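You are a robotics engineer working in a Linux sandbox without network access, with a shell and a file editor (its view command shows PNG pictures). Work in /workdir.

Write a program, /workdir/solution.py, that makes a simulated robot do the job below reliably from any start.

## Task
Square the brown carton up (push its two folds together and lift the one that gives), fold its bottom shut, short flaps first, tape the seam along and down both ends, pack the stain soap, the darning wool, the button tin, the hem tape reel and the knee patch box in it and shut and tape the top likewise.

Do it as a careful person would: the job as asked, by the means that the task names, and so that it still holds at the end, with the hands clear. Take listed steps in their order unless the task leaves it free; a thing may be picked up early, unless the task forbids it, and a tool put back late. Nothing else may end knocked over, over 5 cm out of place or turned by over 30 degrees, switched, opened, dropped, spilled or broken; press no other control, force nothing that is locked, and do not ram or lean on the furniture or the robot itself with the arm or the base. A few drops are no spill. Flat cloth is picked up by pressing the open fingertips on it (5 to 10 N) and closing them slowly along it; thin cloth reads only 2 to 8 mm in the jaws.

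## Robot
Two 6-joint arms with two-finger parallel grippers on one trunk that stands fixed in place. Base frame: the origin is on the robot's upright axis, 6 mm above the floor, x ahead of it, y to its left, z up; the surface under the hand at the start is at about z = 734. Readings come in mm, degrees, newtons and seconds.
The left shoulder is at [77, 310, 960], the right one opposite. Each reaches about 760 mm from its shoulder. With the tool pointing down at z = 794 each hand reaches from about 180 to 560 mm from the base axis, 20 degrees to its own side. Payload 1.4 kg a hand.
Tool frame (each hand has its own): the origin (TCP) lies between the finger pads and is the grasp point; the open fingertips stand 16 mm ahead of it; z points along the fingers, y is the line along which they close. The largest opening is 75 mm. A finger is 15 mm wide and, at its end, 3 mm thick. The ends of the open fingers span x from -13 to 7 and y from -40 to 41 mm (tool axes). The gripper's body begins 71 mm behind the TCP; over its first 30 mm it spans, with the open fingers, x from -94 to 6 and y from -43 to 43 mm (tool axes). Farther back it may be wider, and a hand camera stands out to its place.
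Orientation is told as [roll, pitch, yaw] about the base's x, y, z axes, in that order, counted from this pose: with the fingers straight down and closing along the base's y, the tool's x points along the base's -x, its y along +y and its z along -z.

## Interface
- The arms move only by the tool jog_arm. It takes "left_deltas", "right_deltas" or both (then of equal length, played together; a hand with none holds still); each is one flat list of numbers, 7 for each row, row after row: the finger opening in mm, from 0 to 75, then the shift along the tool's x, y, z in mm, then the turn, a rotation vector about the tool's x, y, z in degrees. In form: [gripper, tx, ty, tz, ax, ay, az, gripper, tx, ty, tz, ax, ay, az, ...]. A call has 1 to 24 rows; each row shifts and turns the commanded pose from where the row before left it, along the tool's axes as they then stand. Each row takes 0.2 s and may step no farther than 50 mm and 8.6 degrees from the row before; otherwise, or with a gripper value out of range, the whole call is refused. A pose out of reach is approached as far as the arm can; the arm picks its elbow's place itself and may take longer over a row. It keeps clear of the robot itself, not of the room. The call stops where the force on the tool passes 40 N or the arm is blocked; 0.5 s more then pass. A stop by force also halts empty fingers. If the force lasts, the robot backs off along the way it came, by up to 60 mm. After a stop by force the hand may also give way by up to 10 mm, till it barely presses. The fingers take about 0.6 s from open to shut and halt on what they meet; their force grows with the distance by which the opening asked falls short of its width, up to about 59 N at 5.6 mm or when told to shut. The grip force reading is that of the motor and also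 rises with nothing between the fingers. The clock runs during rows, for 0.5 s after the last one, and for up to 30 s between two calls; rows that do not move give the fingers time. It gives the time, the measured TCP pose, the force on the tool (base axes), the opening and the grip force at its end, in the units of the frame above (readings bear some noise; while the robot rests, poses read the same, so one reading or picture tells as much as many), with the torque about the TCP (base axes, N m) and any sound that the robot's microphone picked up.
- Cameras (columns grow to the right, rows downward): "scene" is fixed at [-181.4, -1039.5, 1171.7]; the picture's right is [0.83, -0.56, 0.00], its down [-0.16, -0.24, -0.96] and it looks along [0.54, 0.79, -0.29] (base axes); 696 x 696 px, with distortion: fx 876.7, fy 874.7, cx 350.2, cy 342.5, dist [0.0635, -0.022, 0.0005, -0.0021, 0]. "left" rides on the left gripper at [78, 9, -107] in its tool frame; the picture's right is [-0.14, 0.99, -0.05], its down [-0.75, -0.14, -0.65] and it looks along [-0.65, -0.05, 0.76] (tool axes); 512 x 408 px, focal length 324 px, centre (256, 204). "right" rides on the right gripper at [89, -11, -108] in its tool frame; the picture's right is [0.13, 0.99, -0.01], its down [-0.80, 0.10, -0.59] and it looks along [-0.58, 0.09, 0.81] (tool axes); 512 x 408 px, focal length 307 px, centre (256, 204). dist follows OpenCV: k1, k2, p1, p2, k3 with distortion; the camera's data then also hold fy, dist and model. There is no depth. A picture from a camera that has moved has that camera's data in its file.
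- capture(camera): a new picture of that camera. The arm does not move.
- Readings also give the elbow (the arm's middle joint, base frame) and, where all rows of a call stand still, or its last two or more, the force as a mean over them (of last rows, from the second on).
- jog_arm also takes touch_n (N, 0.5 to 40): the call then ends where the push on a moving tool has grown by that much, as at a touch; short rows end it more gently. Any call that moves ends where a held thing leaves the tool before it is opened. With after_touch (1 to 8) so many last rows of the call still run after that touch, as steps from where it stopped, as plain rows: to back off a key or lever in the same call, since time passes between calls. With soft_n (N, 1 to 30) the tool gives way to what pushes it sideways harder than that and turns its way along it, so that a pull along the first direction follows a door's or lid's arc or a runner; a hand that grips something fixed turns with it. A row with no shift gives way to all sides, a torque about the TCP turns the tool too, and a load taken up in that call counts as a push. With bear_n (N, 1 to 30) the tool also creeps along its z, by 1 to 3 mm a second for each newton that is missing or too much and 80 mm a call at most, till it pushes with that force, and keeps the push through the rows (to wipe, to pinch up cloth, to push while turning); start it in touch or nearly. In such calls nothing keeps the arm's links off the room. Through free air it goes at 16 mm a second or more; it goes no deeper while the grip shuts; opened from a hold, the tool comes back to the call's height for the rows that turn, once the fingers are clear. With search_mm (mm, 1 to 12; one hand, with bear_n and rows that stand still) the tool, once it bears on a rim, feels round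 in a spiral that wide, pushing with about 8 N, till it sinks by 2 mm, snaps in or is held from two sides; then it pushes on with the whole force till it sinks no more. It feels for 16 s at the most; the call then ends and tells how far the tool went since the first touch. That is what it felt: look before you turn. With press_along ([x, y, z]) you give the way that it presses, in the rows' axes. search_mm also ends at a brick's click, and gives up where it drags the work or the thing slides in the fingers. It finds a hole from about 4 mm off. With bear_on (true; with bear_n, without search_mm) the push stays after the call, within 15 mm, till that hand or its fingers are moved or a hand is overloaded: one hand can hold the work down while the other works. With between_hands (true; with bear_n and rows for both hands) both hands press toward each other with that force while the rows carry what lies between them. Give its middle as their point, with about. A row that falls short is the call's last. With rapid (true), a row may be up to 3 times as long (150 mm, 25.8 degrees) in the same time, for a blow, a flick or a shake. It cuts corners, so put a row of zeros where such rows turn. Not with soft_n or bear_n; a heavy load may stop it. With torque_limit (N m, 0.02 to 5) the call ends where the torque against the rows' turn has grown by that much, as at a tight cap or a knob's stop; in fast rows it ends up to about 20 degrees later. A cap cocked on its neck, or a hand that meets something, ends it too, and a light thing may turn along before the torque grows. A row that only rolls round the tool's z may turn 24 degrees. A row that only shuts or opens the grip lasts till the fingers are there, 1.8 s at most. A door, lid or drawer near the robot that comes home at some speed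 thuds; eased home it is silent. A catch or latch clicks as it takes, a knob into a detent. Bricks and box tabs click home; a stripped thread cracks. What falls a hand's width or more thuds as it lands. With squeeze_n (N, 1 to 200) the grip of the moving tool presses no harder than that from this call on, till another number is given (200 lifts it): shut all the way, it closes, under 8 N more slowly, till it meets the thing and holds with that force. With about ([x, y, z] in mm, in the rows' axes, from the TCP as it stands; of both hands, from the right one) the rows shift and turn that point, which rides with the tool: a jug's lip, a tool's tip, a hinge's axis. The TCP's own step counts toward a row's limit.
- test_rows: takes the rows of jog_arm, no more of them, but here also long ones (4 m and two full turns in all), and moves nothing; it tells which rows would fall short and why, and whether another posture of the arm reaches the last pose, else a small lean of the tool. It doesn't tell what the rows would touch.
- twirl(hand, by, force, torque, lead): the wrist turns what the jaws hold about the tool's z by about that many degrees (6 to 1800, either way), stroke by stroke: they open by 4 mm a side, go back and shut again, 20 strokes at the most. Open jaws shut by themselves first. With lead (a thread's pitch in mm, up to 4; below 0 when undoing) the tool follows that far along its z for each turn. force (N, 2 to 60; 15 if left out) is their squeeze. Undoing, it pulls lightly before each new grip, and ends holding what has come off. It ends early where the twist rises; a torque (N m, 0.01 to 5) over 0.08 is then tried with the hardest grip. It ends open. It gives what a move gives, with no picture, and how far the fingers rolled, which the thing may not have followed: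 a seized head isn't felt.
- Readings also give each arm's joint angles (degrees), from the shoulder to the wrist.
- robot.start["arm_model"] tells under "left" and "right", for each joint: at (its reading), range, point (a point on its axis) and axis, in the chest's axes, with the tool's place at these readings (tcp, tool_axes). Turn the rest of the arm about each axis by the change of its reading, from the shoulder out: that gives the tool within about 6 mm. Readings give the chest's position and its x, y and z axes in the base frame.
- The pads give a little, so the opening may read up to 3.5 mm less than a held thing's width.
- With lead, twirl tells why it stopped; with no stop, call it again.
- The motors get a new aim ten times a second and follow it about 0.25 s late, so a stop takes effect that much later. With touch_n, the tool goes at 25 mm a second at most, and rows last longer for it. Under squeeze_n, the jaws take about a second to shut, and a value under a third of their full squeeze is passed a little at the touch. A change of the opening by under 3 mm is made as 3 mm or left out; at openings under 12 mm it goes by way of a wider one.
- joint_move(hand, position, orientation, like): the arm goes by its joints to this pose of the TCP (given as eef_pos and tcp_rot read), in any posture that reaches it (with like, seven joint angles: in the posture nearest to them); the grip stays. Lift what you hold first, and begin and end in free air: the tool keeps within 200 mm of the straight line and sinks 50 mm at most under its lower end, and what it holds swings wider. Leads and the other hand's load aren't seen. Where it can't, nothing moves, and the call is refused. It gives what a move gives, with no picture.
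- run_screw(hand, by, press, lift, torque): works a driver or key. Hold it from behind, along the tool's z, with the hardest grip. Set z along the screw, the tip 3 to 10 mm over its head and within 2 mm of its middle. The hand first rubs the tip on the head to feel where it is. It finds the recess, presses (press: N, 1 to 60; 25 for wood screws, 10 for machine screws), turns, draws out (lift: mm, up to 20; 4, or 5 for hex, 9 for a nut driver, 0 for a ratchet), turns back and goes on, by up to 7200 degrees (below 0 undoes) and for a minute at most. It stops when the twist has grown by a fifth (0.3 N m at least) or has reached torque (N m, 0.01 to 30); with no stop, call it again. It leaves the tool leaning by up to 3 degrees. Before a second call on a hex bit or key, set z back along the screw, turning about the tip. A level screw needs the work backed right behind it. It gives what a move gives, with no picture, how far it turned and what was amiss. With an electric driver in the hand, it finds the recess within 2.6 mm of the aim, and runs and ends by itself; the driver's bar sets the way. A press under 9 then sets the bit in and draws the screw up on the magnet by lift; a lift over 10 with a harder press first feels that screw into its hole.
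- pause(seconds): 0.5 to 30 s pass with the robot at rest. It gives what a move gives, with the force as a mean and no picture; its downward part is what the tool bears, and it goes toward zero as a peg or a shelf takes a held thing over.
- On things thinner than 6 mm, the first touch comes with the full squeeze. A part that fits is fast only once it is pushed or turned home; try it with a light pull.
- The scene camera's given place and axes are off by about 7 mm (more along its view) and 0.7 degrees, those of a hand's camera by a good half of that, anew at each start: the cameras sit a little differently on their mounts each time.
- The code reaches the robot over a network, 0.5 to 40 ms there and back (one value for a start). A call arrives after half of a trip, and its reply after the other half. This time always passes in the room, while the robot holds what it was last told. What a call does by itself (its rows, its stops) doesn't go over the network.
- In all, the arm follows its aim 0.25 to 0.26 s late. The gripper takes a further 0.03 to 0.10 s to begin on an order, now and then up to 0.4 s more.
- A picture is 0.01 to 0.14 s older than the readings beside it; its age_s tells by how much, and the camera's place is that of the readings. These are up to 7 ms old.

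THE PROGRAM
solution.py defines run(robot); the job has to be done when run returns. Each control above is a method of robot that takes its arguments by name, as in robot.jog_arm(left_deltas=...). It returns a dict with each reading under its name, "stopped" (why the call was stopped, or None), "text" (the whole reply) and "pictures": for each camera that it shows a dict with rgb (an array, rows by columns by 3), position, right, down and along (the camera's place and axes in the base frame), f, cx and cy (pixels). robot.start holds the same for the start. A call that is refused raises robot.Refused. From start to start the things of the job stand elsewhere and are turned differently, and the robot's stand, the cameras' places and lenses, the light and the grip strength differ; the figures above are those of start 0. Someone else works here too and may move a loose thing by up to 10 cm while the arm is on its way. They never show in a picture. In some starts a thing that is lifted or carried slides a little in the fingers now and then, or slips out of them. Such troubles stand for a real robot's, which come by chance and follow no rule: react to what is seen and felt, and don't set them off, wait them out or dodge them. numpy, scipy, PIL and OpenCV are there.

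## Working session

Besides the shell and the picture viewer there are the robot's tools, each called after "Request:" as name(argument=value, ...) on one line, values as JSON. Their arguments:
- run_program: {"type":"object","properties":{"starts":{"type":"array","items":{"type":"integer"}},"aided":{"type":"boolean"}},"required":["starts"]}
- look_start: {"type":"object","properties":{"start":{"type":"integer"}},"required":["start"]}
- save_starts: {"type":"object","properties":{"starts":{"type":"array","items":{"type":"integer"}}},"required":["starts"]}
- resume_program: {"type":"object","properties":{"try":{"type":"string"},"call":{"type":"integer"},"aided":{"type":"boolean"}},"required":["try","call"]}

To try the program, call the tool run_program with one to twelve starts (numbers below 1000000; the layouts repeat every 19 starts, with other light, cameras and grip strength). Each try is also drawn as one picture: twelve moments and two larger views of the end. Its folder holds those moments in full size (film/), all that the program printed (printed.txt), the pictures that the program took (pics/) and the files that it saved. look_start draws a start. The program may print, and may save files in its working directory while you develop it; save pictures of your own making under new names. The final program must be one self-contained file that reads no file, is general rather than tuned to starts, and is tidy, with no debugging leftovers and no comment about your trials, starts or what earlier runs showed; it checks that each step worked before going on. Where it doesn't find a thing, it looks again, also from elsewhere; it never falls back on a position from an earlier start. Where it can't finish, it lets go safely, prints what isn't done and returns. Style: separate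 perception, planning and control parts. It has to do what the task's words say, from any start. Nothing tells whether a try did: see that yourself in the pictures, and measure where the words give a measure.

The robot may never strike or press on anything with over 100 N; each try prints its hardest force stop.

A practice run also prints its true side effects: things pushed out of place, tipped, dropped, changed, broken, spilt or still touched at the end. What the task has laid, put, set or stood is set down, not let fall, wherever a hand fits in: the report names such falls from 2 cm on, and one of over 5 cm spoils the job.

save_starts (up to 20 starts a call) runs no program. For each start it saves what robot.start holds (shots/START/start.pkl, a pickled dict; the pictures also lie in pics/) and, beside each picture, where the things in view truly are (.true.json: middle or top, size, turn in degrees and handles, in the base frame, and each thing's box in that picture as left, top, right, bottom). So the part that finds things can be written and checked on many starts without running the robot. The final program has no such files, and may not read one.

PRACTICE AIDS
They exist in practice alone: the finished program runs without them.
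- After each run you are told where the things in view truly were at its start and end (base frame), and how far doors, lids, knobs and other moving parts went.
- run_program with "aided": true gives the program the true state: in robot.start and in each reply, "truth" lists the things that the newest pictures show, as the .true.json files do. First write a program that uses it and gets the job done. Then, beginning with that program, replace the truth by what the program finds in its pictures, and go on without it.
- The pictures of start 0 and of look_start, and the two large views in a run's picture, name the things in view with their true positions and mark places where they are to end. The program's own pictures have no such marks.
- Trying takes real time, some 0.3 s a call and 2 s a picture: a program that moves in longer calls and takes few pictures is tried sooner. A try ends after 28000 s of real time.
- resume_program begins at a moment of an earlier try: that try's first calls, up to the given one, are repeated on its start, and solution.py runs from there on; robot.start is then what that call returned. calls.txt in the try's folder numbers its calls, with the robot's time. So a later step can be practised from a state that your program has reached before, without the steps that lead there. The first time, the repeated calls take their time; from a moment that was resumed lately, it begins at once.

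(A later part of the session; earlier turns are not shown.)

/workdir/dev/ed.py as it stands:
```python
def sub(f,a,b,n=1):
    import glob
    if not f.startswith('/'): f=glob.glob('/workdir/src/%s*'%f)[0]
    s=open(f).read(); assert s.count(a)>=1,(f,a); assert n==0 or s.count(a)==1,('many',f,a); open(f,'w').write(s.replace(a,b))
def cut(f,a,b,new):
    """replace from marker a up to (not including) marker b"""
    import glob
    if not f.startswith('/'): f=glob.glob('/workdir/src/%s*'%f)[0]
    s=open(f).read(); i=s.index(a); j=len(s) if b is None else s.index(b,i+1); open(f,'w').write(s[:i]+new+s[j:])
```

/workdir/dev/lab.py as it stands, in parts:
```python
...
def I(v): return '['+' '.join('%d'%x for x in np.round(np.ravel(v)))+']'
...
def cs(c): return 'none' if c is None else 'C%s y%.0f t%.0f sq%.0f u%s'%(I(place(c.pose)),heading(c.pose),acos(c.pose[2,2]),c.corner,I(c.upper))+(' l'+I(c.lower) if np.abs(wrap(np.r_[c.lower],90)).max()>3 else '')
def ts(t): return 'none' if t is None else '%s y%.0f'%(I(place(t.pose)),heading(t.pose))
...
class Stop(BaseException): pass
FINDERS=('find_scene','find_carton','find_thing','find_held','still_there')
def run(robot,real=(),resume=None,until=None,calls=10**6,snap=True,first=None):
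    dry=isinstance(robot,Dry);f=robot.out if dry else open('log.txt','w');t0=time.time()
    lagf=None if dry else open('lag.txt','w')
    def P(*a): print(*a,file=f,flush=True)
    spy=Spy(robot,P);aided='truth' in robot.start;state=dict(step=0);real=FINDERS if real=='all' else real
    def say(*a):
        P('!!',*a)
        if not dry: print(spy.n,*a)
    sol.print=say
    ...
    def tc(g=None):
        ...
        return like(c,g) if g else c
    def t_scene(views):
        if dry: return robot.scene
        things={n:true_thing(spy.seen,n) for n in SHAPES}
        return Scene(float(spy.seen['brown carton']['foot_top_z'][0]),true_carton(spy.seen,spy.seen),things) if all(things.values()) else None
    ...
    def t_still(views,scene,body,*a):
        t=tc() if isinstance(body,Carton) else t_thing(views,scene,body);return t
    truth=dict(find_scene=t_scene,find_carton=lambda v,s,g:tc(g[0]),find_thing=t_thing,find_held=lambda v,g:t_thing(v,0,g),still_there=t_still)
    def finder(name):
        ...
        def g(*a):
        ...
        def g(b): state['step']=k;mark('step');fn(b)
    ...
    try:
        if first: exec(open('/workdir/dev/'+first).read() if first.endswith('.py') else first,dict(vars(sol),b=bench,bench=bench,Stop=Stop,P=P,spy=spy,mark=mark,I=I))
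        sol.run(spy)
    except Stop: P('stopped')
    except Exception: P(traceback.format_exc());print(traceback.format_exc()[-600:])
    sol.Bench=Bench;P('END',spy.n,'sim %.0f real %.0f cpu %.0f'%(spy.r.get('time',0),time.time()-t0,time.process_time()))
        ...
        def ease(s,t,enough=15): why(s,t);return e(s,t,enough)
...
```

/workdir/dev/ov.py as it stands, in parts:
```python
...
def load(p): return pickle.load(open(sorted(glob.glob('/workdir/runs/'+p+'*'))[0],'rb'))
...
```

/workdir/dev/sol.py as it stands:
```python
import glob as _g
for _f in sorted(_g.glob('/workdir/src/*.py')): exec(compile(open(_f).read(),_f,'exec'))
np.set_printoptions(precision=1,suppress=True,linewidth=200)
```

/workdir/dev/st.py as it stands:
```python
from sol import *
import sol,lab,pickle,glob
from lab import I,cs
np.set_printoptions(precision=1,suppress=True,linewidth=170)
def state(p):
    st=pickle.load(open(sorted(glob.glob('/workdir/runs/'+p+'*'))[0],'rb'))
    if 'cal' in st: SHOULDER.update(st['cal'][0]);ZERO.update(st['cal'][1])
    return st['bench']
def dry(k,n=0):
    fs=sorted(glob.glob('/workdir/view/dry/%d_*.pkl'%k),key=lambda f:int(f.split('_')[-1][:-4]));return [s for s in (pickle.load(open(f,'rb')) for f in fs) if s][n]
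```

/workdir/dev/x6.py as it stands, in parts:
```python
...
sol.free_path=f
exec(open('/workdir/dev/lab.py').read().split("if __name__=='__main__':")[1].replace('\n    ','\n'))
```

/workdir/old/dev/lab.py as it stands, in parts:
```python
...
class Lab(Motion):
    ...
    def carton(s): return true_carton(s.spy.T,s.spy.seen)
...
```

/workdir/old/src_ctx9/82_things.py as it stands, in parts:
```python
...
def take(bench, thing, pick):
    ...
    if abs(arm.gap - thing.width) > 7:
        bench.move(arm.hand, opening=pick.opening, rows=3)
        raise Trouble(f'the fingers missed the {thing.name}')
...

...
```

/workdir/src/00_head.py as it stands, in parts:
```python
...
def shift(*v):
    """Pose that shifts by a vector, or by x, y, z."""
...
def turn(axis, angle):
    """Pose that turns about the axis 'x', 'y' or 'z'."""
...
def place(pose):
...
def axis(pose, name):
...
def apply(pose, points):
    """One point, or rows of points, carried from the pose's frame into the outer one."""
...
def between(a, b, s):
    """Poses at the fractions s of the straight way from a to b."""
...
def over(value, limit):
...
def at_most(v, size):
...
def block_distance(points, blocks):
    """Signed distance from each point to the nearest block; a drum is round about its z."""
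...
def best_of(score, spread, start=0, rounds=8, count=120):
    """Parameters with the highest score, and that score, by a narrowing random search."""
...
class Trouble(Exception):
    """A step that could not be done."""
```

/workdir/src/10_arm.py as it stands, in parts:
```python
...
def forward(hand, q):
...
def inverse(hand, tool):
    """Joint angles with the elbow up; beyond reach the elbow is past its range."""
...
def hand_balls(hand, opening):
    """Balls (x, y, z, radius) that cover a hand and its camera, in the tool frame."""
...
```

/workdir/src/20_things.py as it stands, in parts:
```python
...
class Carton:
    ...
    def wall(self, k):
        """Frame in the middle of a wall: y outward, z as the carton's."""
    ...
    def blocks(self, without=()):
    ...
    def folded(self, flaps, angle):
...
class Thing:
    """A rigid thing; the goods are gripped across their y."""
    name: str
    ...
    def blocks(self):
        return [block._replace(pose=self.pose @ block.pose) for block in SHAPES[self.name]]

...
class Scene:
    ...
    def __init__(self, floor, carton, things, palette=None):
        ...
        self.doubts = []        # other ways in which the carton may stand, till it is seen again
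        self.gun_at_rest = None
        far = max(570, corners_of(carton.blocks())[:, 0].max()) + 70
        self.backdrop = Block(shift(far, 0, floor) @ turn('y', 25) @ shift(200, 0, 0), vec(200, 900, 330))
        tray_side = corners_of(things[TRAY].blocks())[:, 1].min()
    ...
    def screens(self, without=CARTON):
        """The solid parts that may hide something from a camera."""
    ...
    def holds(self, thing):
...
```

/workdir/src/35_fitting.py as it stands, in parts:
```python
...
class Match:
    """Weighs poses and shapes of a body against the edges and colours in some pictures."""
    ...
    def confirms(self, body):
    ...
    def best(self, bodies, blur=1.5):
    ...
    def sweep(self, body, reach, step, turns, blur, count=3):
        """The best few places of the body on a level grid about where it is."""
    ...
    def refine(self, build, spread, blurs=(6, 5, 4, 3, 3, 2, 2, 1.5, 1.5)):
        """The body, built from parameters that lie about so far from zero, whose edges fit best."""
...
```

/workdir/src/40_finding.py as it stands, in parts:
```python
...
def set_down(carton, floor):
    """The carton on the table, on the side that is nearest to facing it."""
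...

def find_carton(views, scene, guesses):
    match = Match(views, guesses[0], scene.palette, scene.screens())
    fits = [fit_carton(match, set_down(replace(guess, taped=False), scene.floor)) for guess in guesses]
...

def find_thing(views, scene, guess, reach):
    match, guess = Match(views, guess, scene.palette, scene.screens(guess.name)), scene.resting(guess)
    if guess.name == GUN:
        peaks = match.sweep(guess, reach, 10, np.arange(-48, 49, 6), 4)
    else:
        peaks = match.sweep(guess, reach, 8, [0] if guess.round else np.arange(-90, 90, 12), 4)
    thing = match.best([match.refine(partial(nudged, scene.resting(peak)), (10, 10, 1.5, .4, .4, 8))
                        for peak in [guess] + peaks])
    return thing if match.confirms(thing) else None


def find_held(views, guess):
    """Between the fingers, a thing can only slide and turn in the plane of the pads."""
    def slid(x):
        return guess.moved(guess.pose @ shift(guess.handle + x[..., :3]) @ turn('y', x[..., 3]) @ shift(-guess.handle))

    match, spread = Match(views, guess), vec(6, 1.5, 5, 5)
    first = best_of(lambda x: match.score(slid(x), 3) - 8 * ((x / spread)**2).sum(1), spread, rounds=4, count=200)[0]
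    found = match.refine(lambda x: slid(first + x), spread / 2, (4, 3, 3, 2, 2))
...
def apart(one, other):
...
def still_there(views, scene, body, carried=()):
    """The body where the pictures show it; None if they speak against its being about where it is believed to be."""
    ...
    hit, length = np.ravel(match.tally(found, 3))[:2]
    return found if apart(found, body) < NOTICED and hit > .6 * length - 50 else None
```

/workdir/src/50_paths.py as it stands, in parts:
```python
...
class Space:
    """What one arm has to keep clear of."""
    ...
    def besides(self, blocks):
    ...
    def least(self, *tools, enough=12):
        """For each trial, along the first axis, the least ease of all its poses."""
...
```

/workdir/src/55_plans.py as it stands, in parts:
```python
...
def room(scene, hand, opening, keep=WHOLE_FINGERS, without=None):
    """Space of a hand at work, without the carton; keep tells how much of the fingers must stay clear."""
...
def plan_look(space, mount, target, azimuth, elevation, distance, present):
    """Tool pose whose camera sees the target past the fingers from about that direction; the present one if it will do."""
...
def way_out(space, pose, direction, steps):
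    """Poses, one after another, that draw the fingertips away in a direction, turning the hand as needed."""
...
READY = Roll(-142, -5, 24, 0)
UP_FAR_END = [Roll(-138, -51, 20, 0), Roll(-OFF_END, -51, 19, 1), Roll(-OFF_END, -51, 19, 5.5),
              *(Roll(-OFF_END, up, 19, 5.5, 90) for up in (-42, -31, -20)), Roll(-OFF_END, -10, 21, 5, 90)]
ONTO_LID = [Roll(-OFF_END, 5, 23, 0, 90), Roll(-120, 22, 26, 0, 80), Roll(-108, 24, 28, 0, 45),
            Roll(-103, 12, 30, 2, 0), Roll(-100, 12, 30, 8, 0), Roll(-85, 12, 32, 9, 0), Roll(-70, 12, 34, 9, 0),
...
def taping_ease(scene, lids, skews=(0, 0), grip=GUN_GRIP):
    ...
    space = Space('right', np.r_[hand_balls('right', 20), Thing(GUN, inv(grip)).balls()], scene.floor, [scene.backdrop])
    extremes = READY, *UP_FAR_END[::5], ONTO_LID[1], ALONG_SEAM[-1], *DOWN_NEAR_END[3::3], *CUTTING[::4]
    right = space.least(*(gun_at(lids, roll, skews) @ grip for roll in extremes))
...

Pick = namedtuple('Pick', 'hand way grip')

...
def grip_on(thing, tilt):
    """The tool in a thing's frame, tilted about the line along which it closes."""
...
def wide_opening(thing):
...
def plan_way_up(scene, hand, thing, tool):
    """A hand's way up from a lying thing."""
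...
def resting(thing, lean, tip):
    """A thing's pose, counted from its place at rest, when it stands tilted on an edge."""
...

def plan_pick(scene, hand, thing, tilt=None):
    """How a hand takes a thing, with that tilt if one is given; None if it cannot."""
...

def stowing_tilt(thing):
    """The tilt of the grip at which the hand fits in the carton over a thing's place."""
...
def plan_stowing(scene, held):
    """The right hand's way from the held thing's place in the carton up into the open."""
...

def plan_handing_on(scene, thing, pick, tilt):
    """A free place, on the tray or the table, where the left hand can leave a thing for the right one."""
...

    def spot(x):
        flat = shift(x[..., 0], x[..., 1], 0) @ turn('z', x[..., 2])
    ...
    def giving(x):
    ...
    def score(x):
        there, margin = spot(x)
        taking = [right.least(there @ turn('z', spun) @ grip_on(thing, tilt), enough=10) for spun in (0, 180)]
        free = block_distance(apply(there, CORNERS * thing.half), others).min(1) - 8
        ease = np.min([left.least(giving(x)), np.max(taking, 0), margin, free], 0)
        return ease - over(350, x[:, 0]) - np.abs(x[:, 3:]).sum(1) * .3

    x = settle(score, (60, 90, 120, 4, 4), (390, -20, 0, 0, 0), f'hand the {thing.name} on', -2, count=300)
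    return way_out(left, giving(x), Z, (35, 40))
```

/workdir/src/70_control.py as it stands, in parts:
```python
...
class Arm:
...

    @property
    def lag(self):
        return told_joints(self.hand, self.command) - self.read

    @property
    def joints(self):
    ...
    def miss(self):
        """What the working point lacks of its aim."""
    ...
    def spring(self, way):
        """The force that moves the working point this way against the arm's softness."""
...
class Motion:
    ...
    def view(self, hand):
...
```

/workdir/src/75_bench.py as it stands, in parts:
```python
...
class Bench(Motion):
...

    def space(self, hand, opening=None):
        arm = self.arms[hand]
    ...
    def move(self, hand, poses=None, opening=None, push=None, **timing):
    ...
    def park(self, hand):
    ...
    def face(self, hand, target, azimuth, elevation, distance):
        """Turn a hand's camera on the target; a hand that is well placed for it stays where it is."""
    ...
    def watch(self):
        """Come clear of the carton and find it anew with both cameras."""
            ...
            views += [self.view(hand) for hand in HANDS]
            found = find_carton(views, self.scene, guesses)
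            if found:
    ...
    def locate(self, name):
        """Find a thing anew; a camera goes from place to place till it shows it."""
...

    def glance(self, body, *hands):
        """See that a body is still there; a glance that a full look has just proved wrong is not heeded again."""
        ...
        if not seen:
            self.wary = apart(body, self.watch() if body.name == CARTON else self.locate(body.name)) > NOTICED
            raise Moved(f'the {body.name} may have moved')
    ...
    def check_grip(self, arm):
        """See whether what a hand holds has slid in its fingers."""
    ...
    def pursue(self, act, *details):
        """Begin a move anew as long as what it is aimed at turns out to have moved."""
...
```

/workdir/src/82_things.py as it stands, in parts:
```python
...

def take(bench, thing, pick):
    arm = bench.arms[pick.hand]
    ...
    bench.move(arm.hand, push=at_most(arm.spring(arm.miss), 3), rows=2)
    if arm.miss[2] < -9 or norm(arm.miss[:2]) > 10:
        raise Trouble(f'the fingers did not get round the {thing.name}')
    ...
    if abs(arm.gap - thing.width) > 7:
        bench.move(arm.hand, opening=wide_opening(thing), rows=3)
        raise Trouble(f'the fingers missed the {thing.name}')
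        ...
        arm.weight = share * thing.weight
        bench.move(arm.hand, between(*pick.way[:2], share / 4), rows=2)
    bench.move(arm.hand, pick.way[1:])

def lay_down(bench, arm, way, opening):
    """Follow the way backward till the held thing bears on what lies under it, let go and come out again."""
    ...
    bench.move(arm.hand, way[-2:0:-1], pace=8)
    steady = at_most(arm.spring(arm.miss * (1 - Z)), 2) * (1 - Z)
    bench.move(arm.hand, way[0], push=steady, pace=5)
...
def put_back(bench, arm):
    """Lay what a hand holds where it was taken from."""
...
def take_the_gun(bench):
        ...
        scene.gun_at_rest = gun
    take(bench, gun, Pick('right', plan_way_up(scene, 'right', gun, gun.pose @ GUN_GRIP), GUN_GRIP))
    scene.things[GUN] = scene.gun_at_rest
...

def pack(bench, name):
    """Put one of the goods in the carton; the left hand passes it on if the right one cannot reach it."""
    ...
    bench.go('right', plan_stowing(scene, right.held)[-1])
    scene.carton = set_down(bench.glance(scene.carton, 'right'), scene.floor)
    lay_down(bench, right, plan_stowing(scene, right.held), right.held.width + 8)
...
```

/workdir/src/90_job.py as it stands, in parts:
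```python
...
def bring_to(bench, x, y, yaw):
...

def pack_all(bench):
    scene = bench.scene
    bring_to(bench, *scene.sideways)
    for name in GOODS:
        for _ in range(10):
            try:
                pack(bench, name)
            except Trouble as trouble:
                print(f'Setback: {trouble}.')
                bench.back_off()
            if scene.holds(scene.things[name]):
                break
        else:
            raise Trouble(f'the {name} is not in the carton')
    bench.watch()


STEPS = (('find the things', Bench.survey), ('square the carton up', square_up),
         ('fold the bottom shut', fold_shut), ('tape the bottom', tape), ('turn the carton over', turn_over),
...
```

```bash
cd /workdir; cat > /tmp/e.py <<'E'
from ed import *
# tipped boxes
cut('20','''    """A rigid thing; the goods''','    @property\n    def weight','''    """A rigid thing; the goods are gripped across their y. A tipped box lies on its long side."""
    name: str
    pose: np.ndarray
    tipped: bool = False

    @property
    def shape(self):
        return [block._replace(half=block.half[[0, 2, 1]]) if self.tipped else block for block in SHAPES[self.name]]

    @property
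    def half(self):
        return np.max([block.half for block in self.shape], 0)

    @property
    def handle(self):
        return place(self.shape[0].pose)

    @property
    def round(self):
        return self.shape[0].drum

    @property
    def width(self):
        return 2 * self.shape[0].half[1]

''')
sub('20',"block._replace(pose=self.pose @ block.pose) for block in SHAPES[self.name]]","block._replace(pose=self.pose @ block.pose) for block in self.shape]")
sub('20',"        self.gun_at_rest = None\n","        self.gun_at_rest = None\n        self.offered = set()    # goods that the left hand has been asked to pass on\n")
cut('40','def find_thing','def find_held','''def find_thing(views, scene, guess, reach):
    """The thing within reach of where it was; a box may have been tipped over."""
    def fit(tipped):
        thing = scene.resting(replace(guess, tipped=tipped))
        match = Match(views, thing, scene.palette, scene.screens(thing.name))
        if thing.name == GUN:
            peaks = match.sweep(thing, reach, 10, np.arange(-48, 49, 6), 4)
        else:
            peaks = match.sweep(thing, reach, 8, [0] if thing.round else np.arange(-90, 90, 12), 4)
        thing = match.best([match.refine(partial(nudged, scene.resting(peak)), (10, 10, 1.5, .4, .4, 8))
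                            for peak in [thing] + peaks])
        return thing if match.confirms(thing) else None

    may_tip = guess.name in GOODS and not guess.round and len(views) > 1
    return fit(guess.tipped) or (fit(not guess.tipped) if may_tip else None)


''')
sub('40',"def find_carton(views, scene, guesses):\n    match = Match(views, guesses[0], scene.palette, scene.screens())","def find_carton(views, scene, guesses, carried=()):\n    match = Match(views, guesses[0], scene.palette, [*scene.screens(), *carried])")
sub('40',"apart(found, body) < NOTICED and hit","apart(found, body) < 2 * NOTICED and hit")
sub('75',"found = find_carton(views, self.scene, guesses)","found = find_carton(views, self.scene, guesses, self.carried)")
cut('75',"    def glance(","            self.wary = apart",'''    def glance(self, body, *hands, within=NOTICED):
        """See that a body is still there; a glance that a full look has just proved wrong is not heeded again."""
        wary, self.wary = self.wary, True
        seen = still_there([self.view(hand) for hand in hands], self.scene, body, self.carried) if wary else body
        if not seen or apart(seen, body) > within:
''')
sub('75',"    def space(self","""    @property
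    def carried(self):
        return [block for arm in self.arms.values() if arm.held for block in arm.load.blocks()]

    def space(self""")
sub('82',"bench.glance(scene.carton, 'right'), scene.floor)","bench.glance(scene.carton, 'right', within=18), scene.floor)")
sub('/workdir/dev/lab.py',"find_carton=lambda v,s,g:tc(g[0])","find_carton=lambda v,s,g,*a:tc(g[0])")
E
dev/py /tmp/e.py; cat > /tmp/a.py <<'E'
from st import *
import ov
for d in ('d_0464','d_0466','d_0468'):
    a,t=ov.load('076_start117/'+d);r=find_thing(*a);print(len(a[0]),lab.ts(r),r and r.tipped,lab.ts(t))
import re,collections
# misses at the end of the descent, by stretch
for f in sorted(glob.glob('runs/07[256]*/log.txt')):
    lag={int(l.split()[0]):np.array(l.split()[1:],float) for l in open(f.replace('log','lag'))}
    o=[]
    for m in re.finditer(r'^(\d+) take:7 (?:C.*\] )?([LR])\[(.*?)\] m\[(.*?)\]',open(f).read(),re.M):
        n=int(m[1]);q=lag[n][3:9];mi=np.array(m[4].split(),float);p=np.array(m[3].split(),float)
        if p[1]<-400: continue
        h='left' if m[2]=='L' else 'right';o.append('%s%d:%d/%d'%(m[2],q[2],abs(mi@axis(forward(h,q),'y')),mi[2]))
    if o: print(f[5:17],*o)
E
dev/py /tmp/a.py
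```

```text
1 none None [481 5 774] y-44
2 [477 6 772] y-44 True [481 5 774] y-44
3 [478 6 771] y-44 True [481 5 774] y-44
072_start38/ L-51:1/2 R7:0/1 L-22:0/3 R-52:5/7 R-50:1/2 R-6:2/0 R-53:1/-6 L28:0/0 R-29:3/3
072_start39/ R-32:0/-1 L-49:0/3 R-39:5/1 R-2:2/-3 R-48:4/-3 R-51:2/1
072_start40/ R-23:0/1 R-49:0/-2 R1:1/-1 R-50:6/2 L-49:2/7 R-35:2/1
072_start42/ L-47:5/3 R-4:0/1 L-6:1/1 R-30:0/-1 R-49:2/6 L-6:2/2 R-47:1/0 L21:0/2 R-46:2/2
072_start43/ R-51:0/0 R-50:0/1 R-19:1/0 L-7:1/1 R-21:3/-1 L-52:2/4 R-32:1/0
075_start69/ R-49:2/-3 L-48:0/6 R-26:0/2 R-44:0/2 L-6:1/0 R-19:0/2 L27:0/-1 R-22:1/2
075_start70/ L-37:0/2 R-2:0/0 L11:0/0 R-10:1/-1 R-24:1/0 L-23:0/0 R-9:0/1 L-52:3/2 R-2:2/0
075_start73/ R-46:4/1 R-52:1/2 R-17:0/2 R-49:5/-2 L-53:0/3 R-13:0/2
075_start75/ R-24:1/2 R-47:3/6 R-1:0/2
075_start79/ R-49:8/-5 R-40:10/16 R3:3/3 R-47:0/2 L7:0/0 R-13:3/2
076_start110 L27:0/0 R-25:0/1 R-52:11/-37 L-6:1/0 R-48:0/0 R-52:1/-2 L1:2/0 R-46:0/-2 L-52:1/2 R-42:1/0
076_start111 R-50:4/2 R-56:8/-1 R-42:5/-1 L-50:1/0 R-39:0/-1 L-54:1/0 R-45:1/-1
076_start112 L-50:0/0 R-52:6/0 R-24:1/1 R-9:1/0 R-48:1/1 R-49:3/-3
076_start113 R-23:1/2 R-39:2/2 R-16:0/0 R-20:0/0 R-51:1/-5
076_start114 L-52:4/6 R28:1/1 L-24:0/0 R-13:0/0 R-15:2/0 L-8:0/-1 R-53:2/1 L27:0/-3 R-45:0/0
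076_start115 R-33:1/-2 R-34:0/2 L-50:0/1 R-48:3/3 R-20:1/2 R-51:3/-4 R-52:1/1
076_start116 R-22:3/0 R-42:2/0
076_start117 R-49:6/-4 R-46:4/3
```

```bash
cd /workdir; cat > /tmp/e.py <<'E'
from ed import *
sub('55',"'hand way grip')","'hand way grip opening strained', defaults=(False,))")
cut('55','def plan_pick','def stowing_tilt','''def stretch(hand, tools):
    """How far the elbow is opened beyond where the arm moves true."""
    return over(-inverse(hand, tools)[..., 2], 28)


def plan_pick(scene, hand, thing, tilt=None):
    """How a hand takes a thing, with that tilt if one is given and as wide as there is room; None if it cannot."""
    def grip(x):
        spun = x[..., 2] if thing.round else 180 * np.round(x[..., 2] / 180)
        return turn('z', spun), grip_on(thing, x[..., 0] if tilt is None else tilt + 0 * x[..., 0])

    def tool(x):
        spun, held = grip(x)
        return thing.pose @ spun @ turn('x', x[..., 1]) @ held

    def score(space, x):
        cost = np.abs(x[:, :2]) @ (.03, .25) + over(np.abs(x[:, :2]), (35, 12)).sum(1) + .12 * stretch(hand, tool(x))
        return space.least(tool(x), shift(0, 0, 30) @ tool(x), enough=6) - cost

    for spare, needed in ((26, 1), (20, 0), (15, -3)):
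        opening = min(thing.width + spare, 75)
        space = room(scene, hand, opening, without=thing.name).besides(scene.carton.blocks())
        space.floor -= 10
        space.blocks = [block for block in space.blocks if block.paint != 'wood']
        x, best = best_of(partial(score, space), (15, 6, 120))
        if space.ease(tool(x)) > needed and best > -10:
            strained = stretch(hand, tool(x)) > 12 or abs(x[1]) > 6
            return Pick(hand, way_out(space, tool(x), Z, (35, 40)), grip(x)[1], opening, strained)
    return None


''')
cut('55','def plan_handing_on','    def spot(x)','''def plan_handing_on(scene, thing, tilt):
    """The left hand's pick, and its way up from a free place where it can leave the thing for the right one."""
    tray, pick = scene.things[TRAY], plan_pick(scene, 'left', thing)
    if pick is None:
        raise Trouble(f'the {thing.name} is out of reach')
    others = [block for block in scene.blocks(thing.name) if block.paint != 'wood'] + scene.carton.blocks()
    left, right = (Space(hand, hand_balls(hand, 72), scene.floor - 10, others) for hand in HANDS)

''')
cut('55',"        taking = [right.least(there","        free = block_distance(apply(there","""        grips = [there @ turn('z', spun) @ grip_on(thing, tilt) for spun in (0, 180)]
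        taking = [right.least(tools, enough=10) - .3 * stretch('right', tools) for tools in grips]
""")
sub('55',"return ease - over(350, x[:, 0]) - np.abs(x[:, 3:]).sum(1) * .3","return ease - over(350, x[:, 0]) - .3 * np.abs(x[:, 3:]).sum(1) - .1 * stretch('left', giving(x))")
sub('55',"hand the {thing.name} on', -2, count=300)\n    return way_out","hand the {thing.name} on', -4, count=300)\n    return pick, way_out")
cut('82','def take(','    if arm.miss[2] < -9','''def steadying(arm):
    """The level push that makes up for what the tool lacks of its aim."""
    return at_most(arm.spring(arm.miss * (1 - Z)), 2) * (1 - Z)


def take(bench, thing, pick):
    """Centre the open fingers over a thing by the hand's own camera, bring them down round it, grip and lift."""
    arm, closing = bench.arms[pick.hand], axis(pick.way[0], 'y') * (1 - Z)
    bench.go(arm.hand, pick.way[-1], pick.opening)
    off = place(bench.glance(thing, arm.hand).pose @ pick.grip) - place(thing.pose @ pick.grip)
    way = shift(.8 * closing * (closing @ off)) @ pick.way
    bench.move(arm.hand, way[1], pace=8, rest=1)
    bench.move(arm.hand, push=steadying(arm), rows=2)
    bench.move(arm.hand, way[0], pace=6, rest=1)
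    bench.move(arm.hand, push=at_most(arm.push + arm.spring(arm.miss), 3), rows=2)
''')
sub('82',"bench.move(arm.hand, opening=wide_opening(thing), rows=3)","bench.move(arm.hand, opening=pick.opening, rows=3)")
sub('82',"between(*pick.way[:2], share / 4), rows=2)\n    bench.move(arm.hand, pick.way[1:])","between(*way[:2], share / 4), rows=2)\n    bench.move(arm.hand, way[1:])")
sub('82',"    steady = at_most(arm.spring(arm.miss * (1 - Z)), 2) * (1 - Z)","    steady = steadying(arm)")
sub('82',"""    take(bench, gun, Pick('right', plan_way_up(scene, 'right', gun, gun.pose @ GUN_GRIP), GUN_GRIP))""","""    way = plan_way_up(scene, 'right', gun, gun.pose @ GUN_GRIP)
    take(bench, gun, Pick('right', way, GUN_GRIP, wide_opening(gun)))""")
cut('82','def pack(',None,'''def fetch(bench, thing):
    """Take a thing with the right hand; where that would be a strain, have the left one pass it on instead."""
    scene, tilt = bench.scene, stowing_tilt(thing)
    pick = plan_pick(scene, 'right', thing, tilt)
    if pick and (not pick.strained or thing.name in scene.offered):
        take(bench, thing, pick)
    else:
        scene.offered.add(thing.name)
        pick, way = plan_handing_on(scene, thing, tilt)
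        take(bench, thing, pick)
        lay_down(bench, bench.left, way, wide_opening(thing))


def stow(bench):
    """Lay what the right hand holds at its place in the carton."""
    scene, right, name = bench.scene, bench.right, bench.right.held.name
    bench.check_grip(right)
    bench.go('right', plan_stowing(scene, right.held)[-1])
    scene.carton = set_down(bench.glance(scene.carton, 'right', within=18), scene.floor)
    lay_down(bench, right, plan_stowing(scene, right.held), right.held.width + 8)
    with suppress(Trouble):     # the walls may hide it, but it was felt to rest at its place
        bench.locate(name)


def pack(bench, name):
    """Bring one of the goods a step nearer to its place in the carton."""
    put_back(bench, bench.left)
    if bench.right.held:
        stow(bench)
    elif not bench.scene.holds(bench.locate(name)):
        fetch(bench, bench.scene.things[name])
''')
cut('90','def pack_all','STEPS =','''def pack_all(bench):
    scene = bench.scene
    bring_to(bench, *scene.sideways)
    for name in GOODS:
        for _ in range(14):
            try:
                pack(bench, name)
            except Trouble as trouble:
                print(f'Setback: {trouble}.')
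                bench.watch()
            if scene.holds(scene.things[name]):
                break
        else:
            raise Trouble(f'the {name} is not in the carton')
    bench.watch()


''')
E
dev/py /tmp/e.py; dev/dryall 19; grep -h " take:" view/dry/{19,2[0-9],3[0-7]}.txt | awk '{print $2}' | sort | uniq -c | head -3
```

```text
plain OK: 19
    201 take:14
    201 take:15
    201 take:16
```

```bash
cd /workdir; dev/py -c "
from ed import *
sub('90','                pack(bench, name)','                bench.pursue(pack, name)')"; cat > /tmp/a.py <<'E'
from st import *
import ov
a,t=ov.load('076_start116/d_0464');h,_=ov.load('076_start116/d_0465')
print(cs(find_carton(*a,h[1].blocks())))
E
dev/py /tmp/a.py; dev/py dev/lab.py 5
```

```text
C[435 -198 791] y96 t0 sq93 u[0 -1 0 0]
5 END 862 sim 1708 real 29 cpu 29 29s ['The carton is packed and sealed.']
```

```bash
cd /workdir; cat dev/legs.py; dev/py dev/legs.py 076
```

```text
# rectified near end walls just after taping and after the turn-over: dev/py dev/legs.py RUN
from st import *
import sys,re
rows=[]
for d in sorted(glob.glob('/workdir/runs/%s_*'%sys.argv[1])):
    state(sorted(glob.glob(d+'/s_*.pkl'))[-1].split('runs/')[1]);row=[]
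    for f in sorted(glob.glob(d+'/d_*find_carton.pkl')):
        (v,sc,g),t=pickle.load(open(f,'rb'))
        if g[0].shut:
            c=find_carton(v,sc,g)
            if not c: continue
            k=min(SHORT,key=lambda k:c.wall(k)[0,3]);x,z=np.meshgrid(np.arange(-45,45,.5),np.arange(52.5,-50,-.5));w=v[1]
            p=apply(inv(w.pose)@c.wall(k),vec(x,2,z));uv=np.float32(p[...,:2]/p[...,2:]*w.focal+w.centre)
            im=cv2.remap(w.rgb,uv[...,0],uv[...,1],cv2.INTER_LINEAR);im=np.uint8(np.clip(im*150./np.median(im[...,0]),0,255));im[::20,:12]=255;row.append(im)
    row=(row+[np.zeros((205,180,3),np.uint8)]*3)[:3];rows.append(np.vstack(row))
cv2.imwrite('/workdir/view/a.png',np.hstack(rows)[...,::-1])
```

View /workdir/view/a.png

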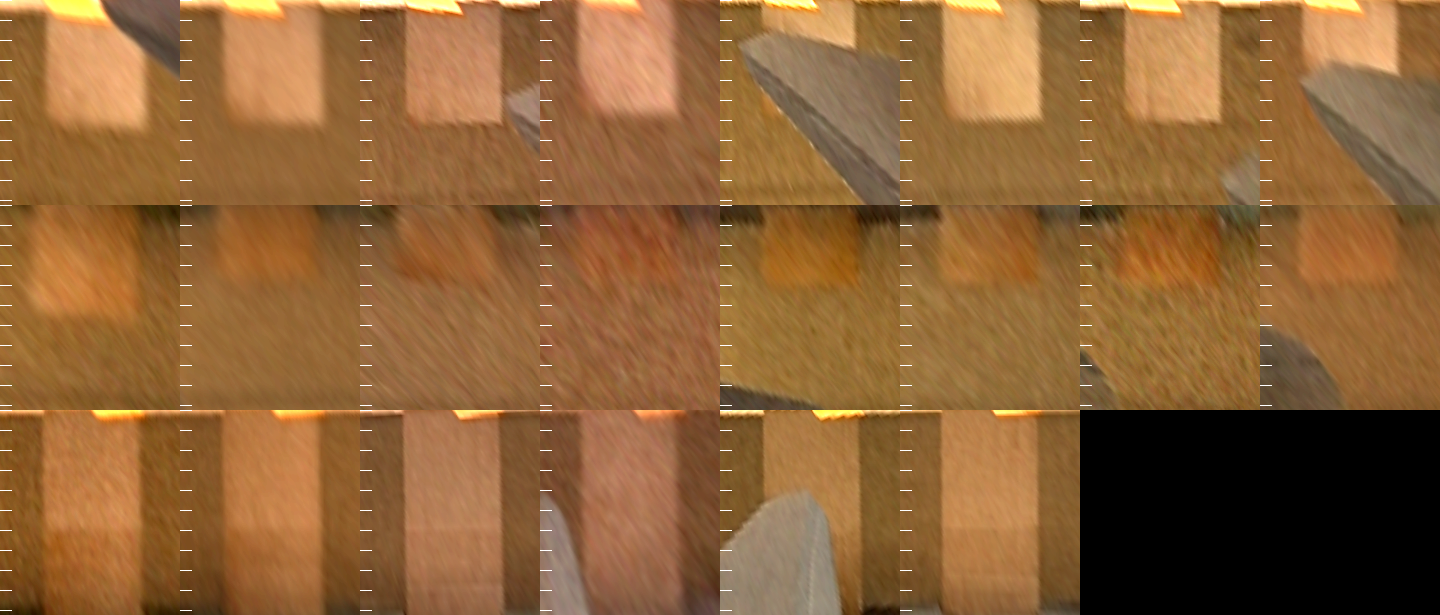

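```bash
cd /workdir; ls runs/076_start111/film; python3 -c "
from PIL import Image
im=Image.open('runs/076_start111/film.png');print(im.size)"
```

```text
00_0s.png
01_53s.png
02_99s.png
03_178s.png
04_280s.png
05_394s.png
06_607s.png
07_793s.png
08_983s.png
09_1214s.png
10_1418s.png
11_1741s.png
(1280, 1000)
```

View /workdir/runs/076_start111/film.png

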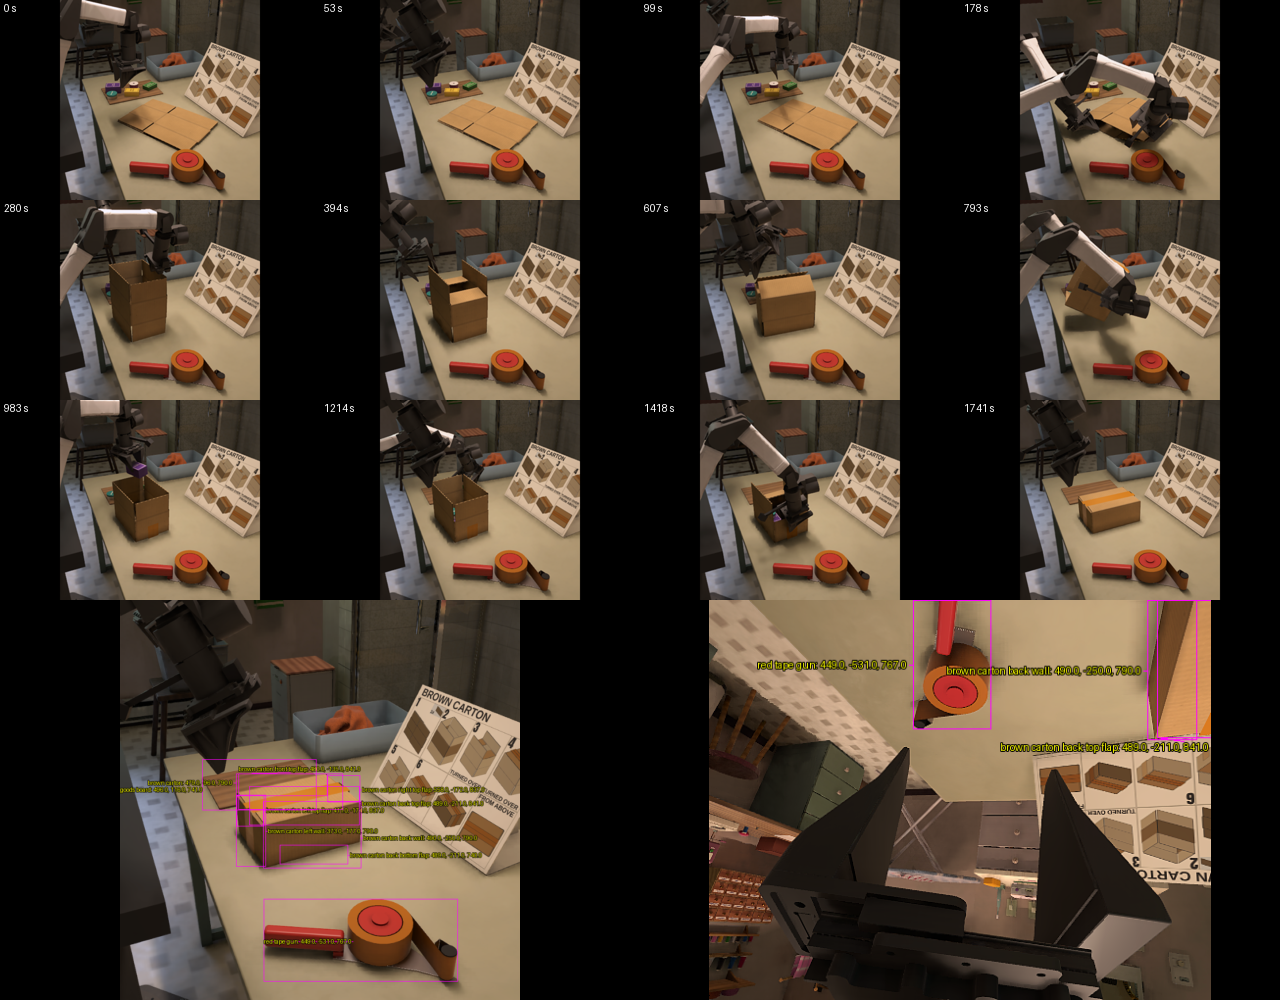

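```bash
cd /workdir; cat > /tmp/e.py <<'E'
from ed import *
cut('55','UP_FAR_END = ','ONTO_LID = ','''UP_FAR_END = [Roll(-138, -61, 20, 0), Roll(-OFF_END, -61, 19, 1), Roll(-OFF_END, -61, 19, 5.5),
              *(Roll(-OFF_END, up, 19, 5.5, 90) for up in (-52, -42, -31, -20)), Roll(-OFF_END, -10, 21, 5, 90)]
''')
sub('55','*UP_FAR_END[::5]','*UP_FAR_END[::6]')
L='/workdir/dev/lab.py'
sub(L,"snap=True,first=None):","snap=True,first=None,last=None):")
sub(L,"        sol.run(spy)\n","        sol.run(spy)\n        if last: exec(open('/workdir/dev/'+last).read(),dict(vars(sol),b=bench,P=P))\n")
E
dev/py /tmp/e.py; cat > dev/farlook.py <<'E'
import pickle
c=b.scene.carton
if c.taped:
    k=max(SHORT,key=lambda k:c.wall(k)[0,3]);vs=[]
    for h,az in (('left',50),('right',-50)):
        try: b.face(h,place(c.wall(k)),az,45,230);vs.append(b.view(h));b.park(h)
        except Trouble as t: P('farlook',t)
    pickle.dump((vs,c,k),open('far.pkl','wb'))
E
cat > /tmp/a.py <<'E'
from st import *
b=state('076_start111/'+sorted(glob.glob('runs/076_start111/s_*'))[-1].split('/')[-1]);sc=b['scene'];c=sc.carton.folded(range(4),90);k=max(SHORT,key=lambda k:c.wall(k)[0,3])
for h,az in (('left',50),('right',-50)):
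    sp=Space(h,hand_balls(h,75),sc.floor,sc.blocks()+c.blocks());m=b['arms'][h].mount
    p=plan_look(sp,m,place(c.wall(k)),az,45,230,np.eye(4));print(I(apply(inv(c.wall(k)),place(p@m))))
E
dev/py /tmp/a.py;  dev/py dev/lab.py 5 & dev/py dev/lab.py 18; wait; dev/use "real='all',calls=1400,last='farlook.py'"
```

```text
[-184 32 153]
[167 -9 187]
18 END 834 sim 1673 real 29 cpu 29 29s ['The carton is packed and sealed.']
5 END 865 sim 1712 real 31 cpu 30 31s ['The carton is packed and sealed.']
```

```bash
cd /workdir; sed -i "s/('left',50),('right',-50)/('left',38),('right',-45)/" /tmp/a.py dev/farlook.py; dev/py /tmp/a.py
```

```text
[-186 40 141]
[148 -7 195]
```

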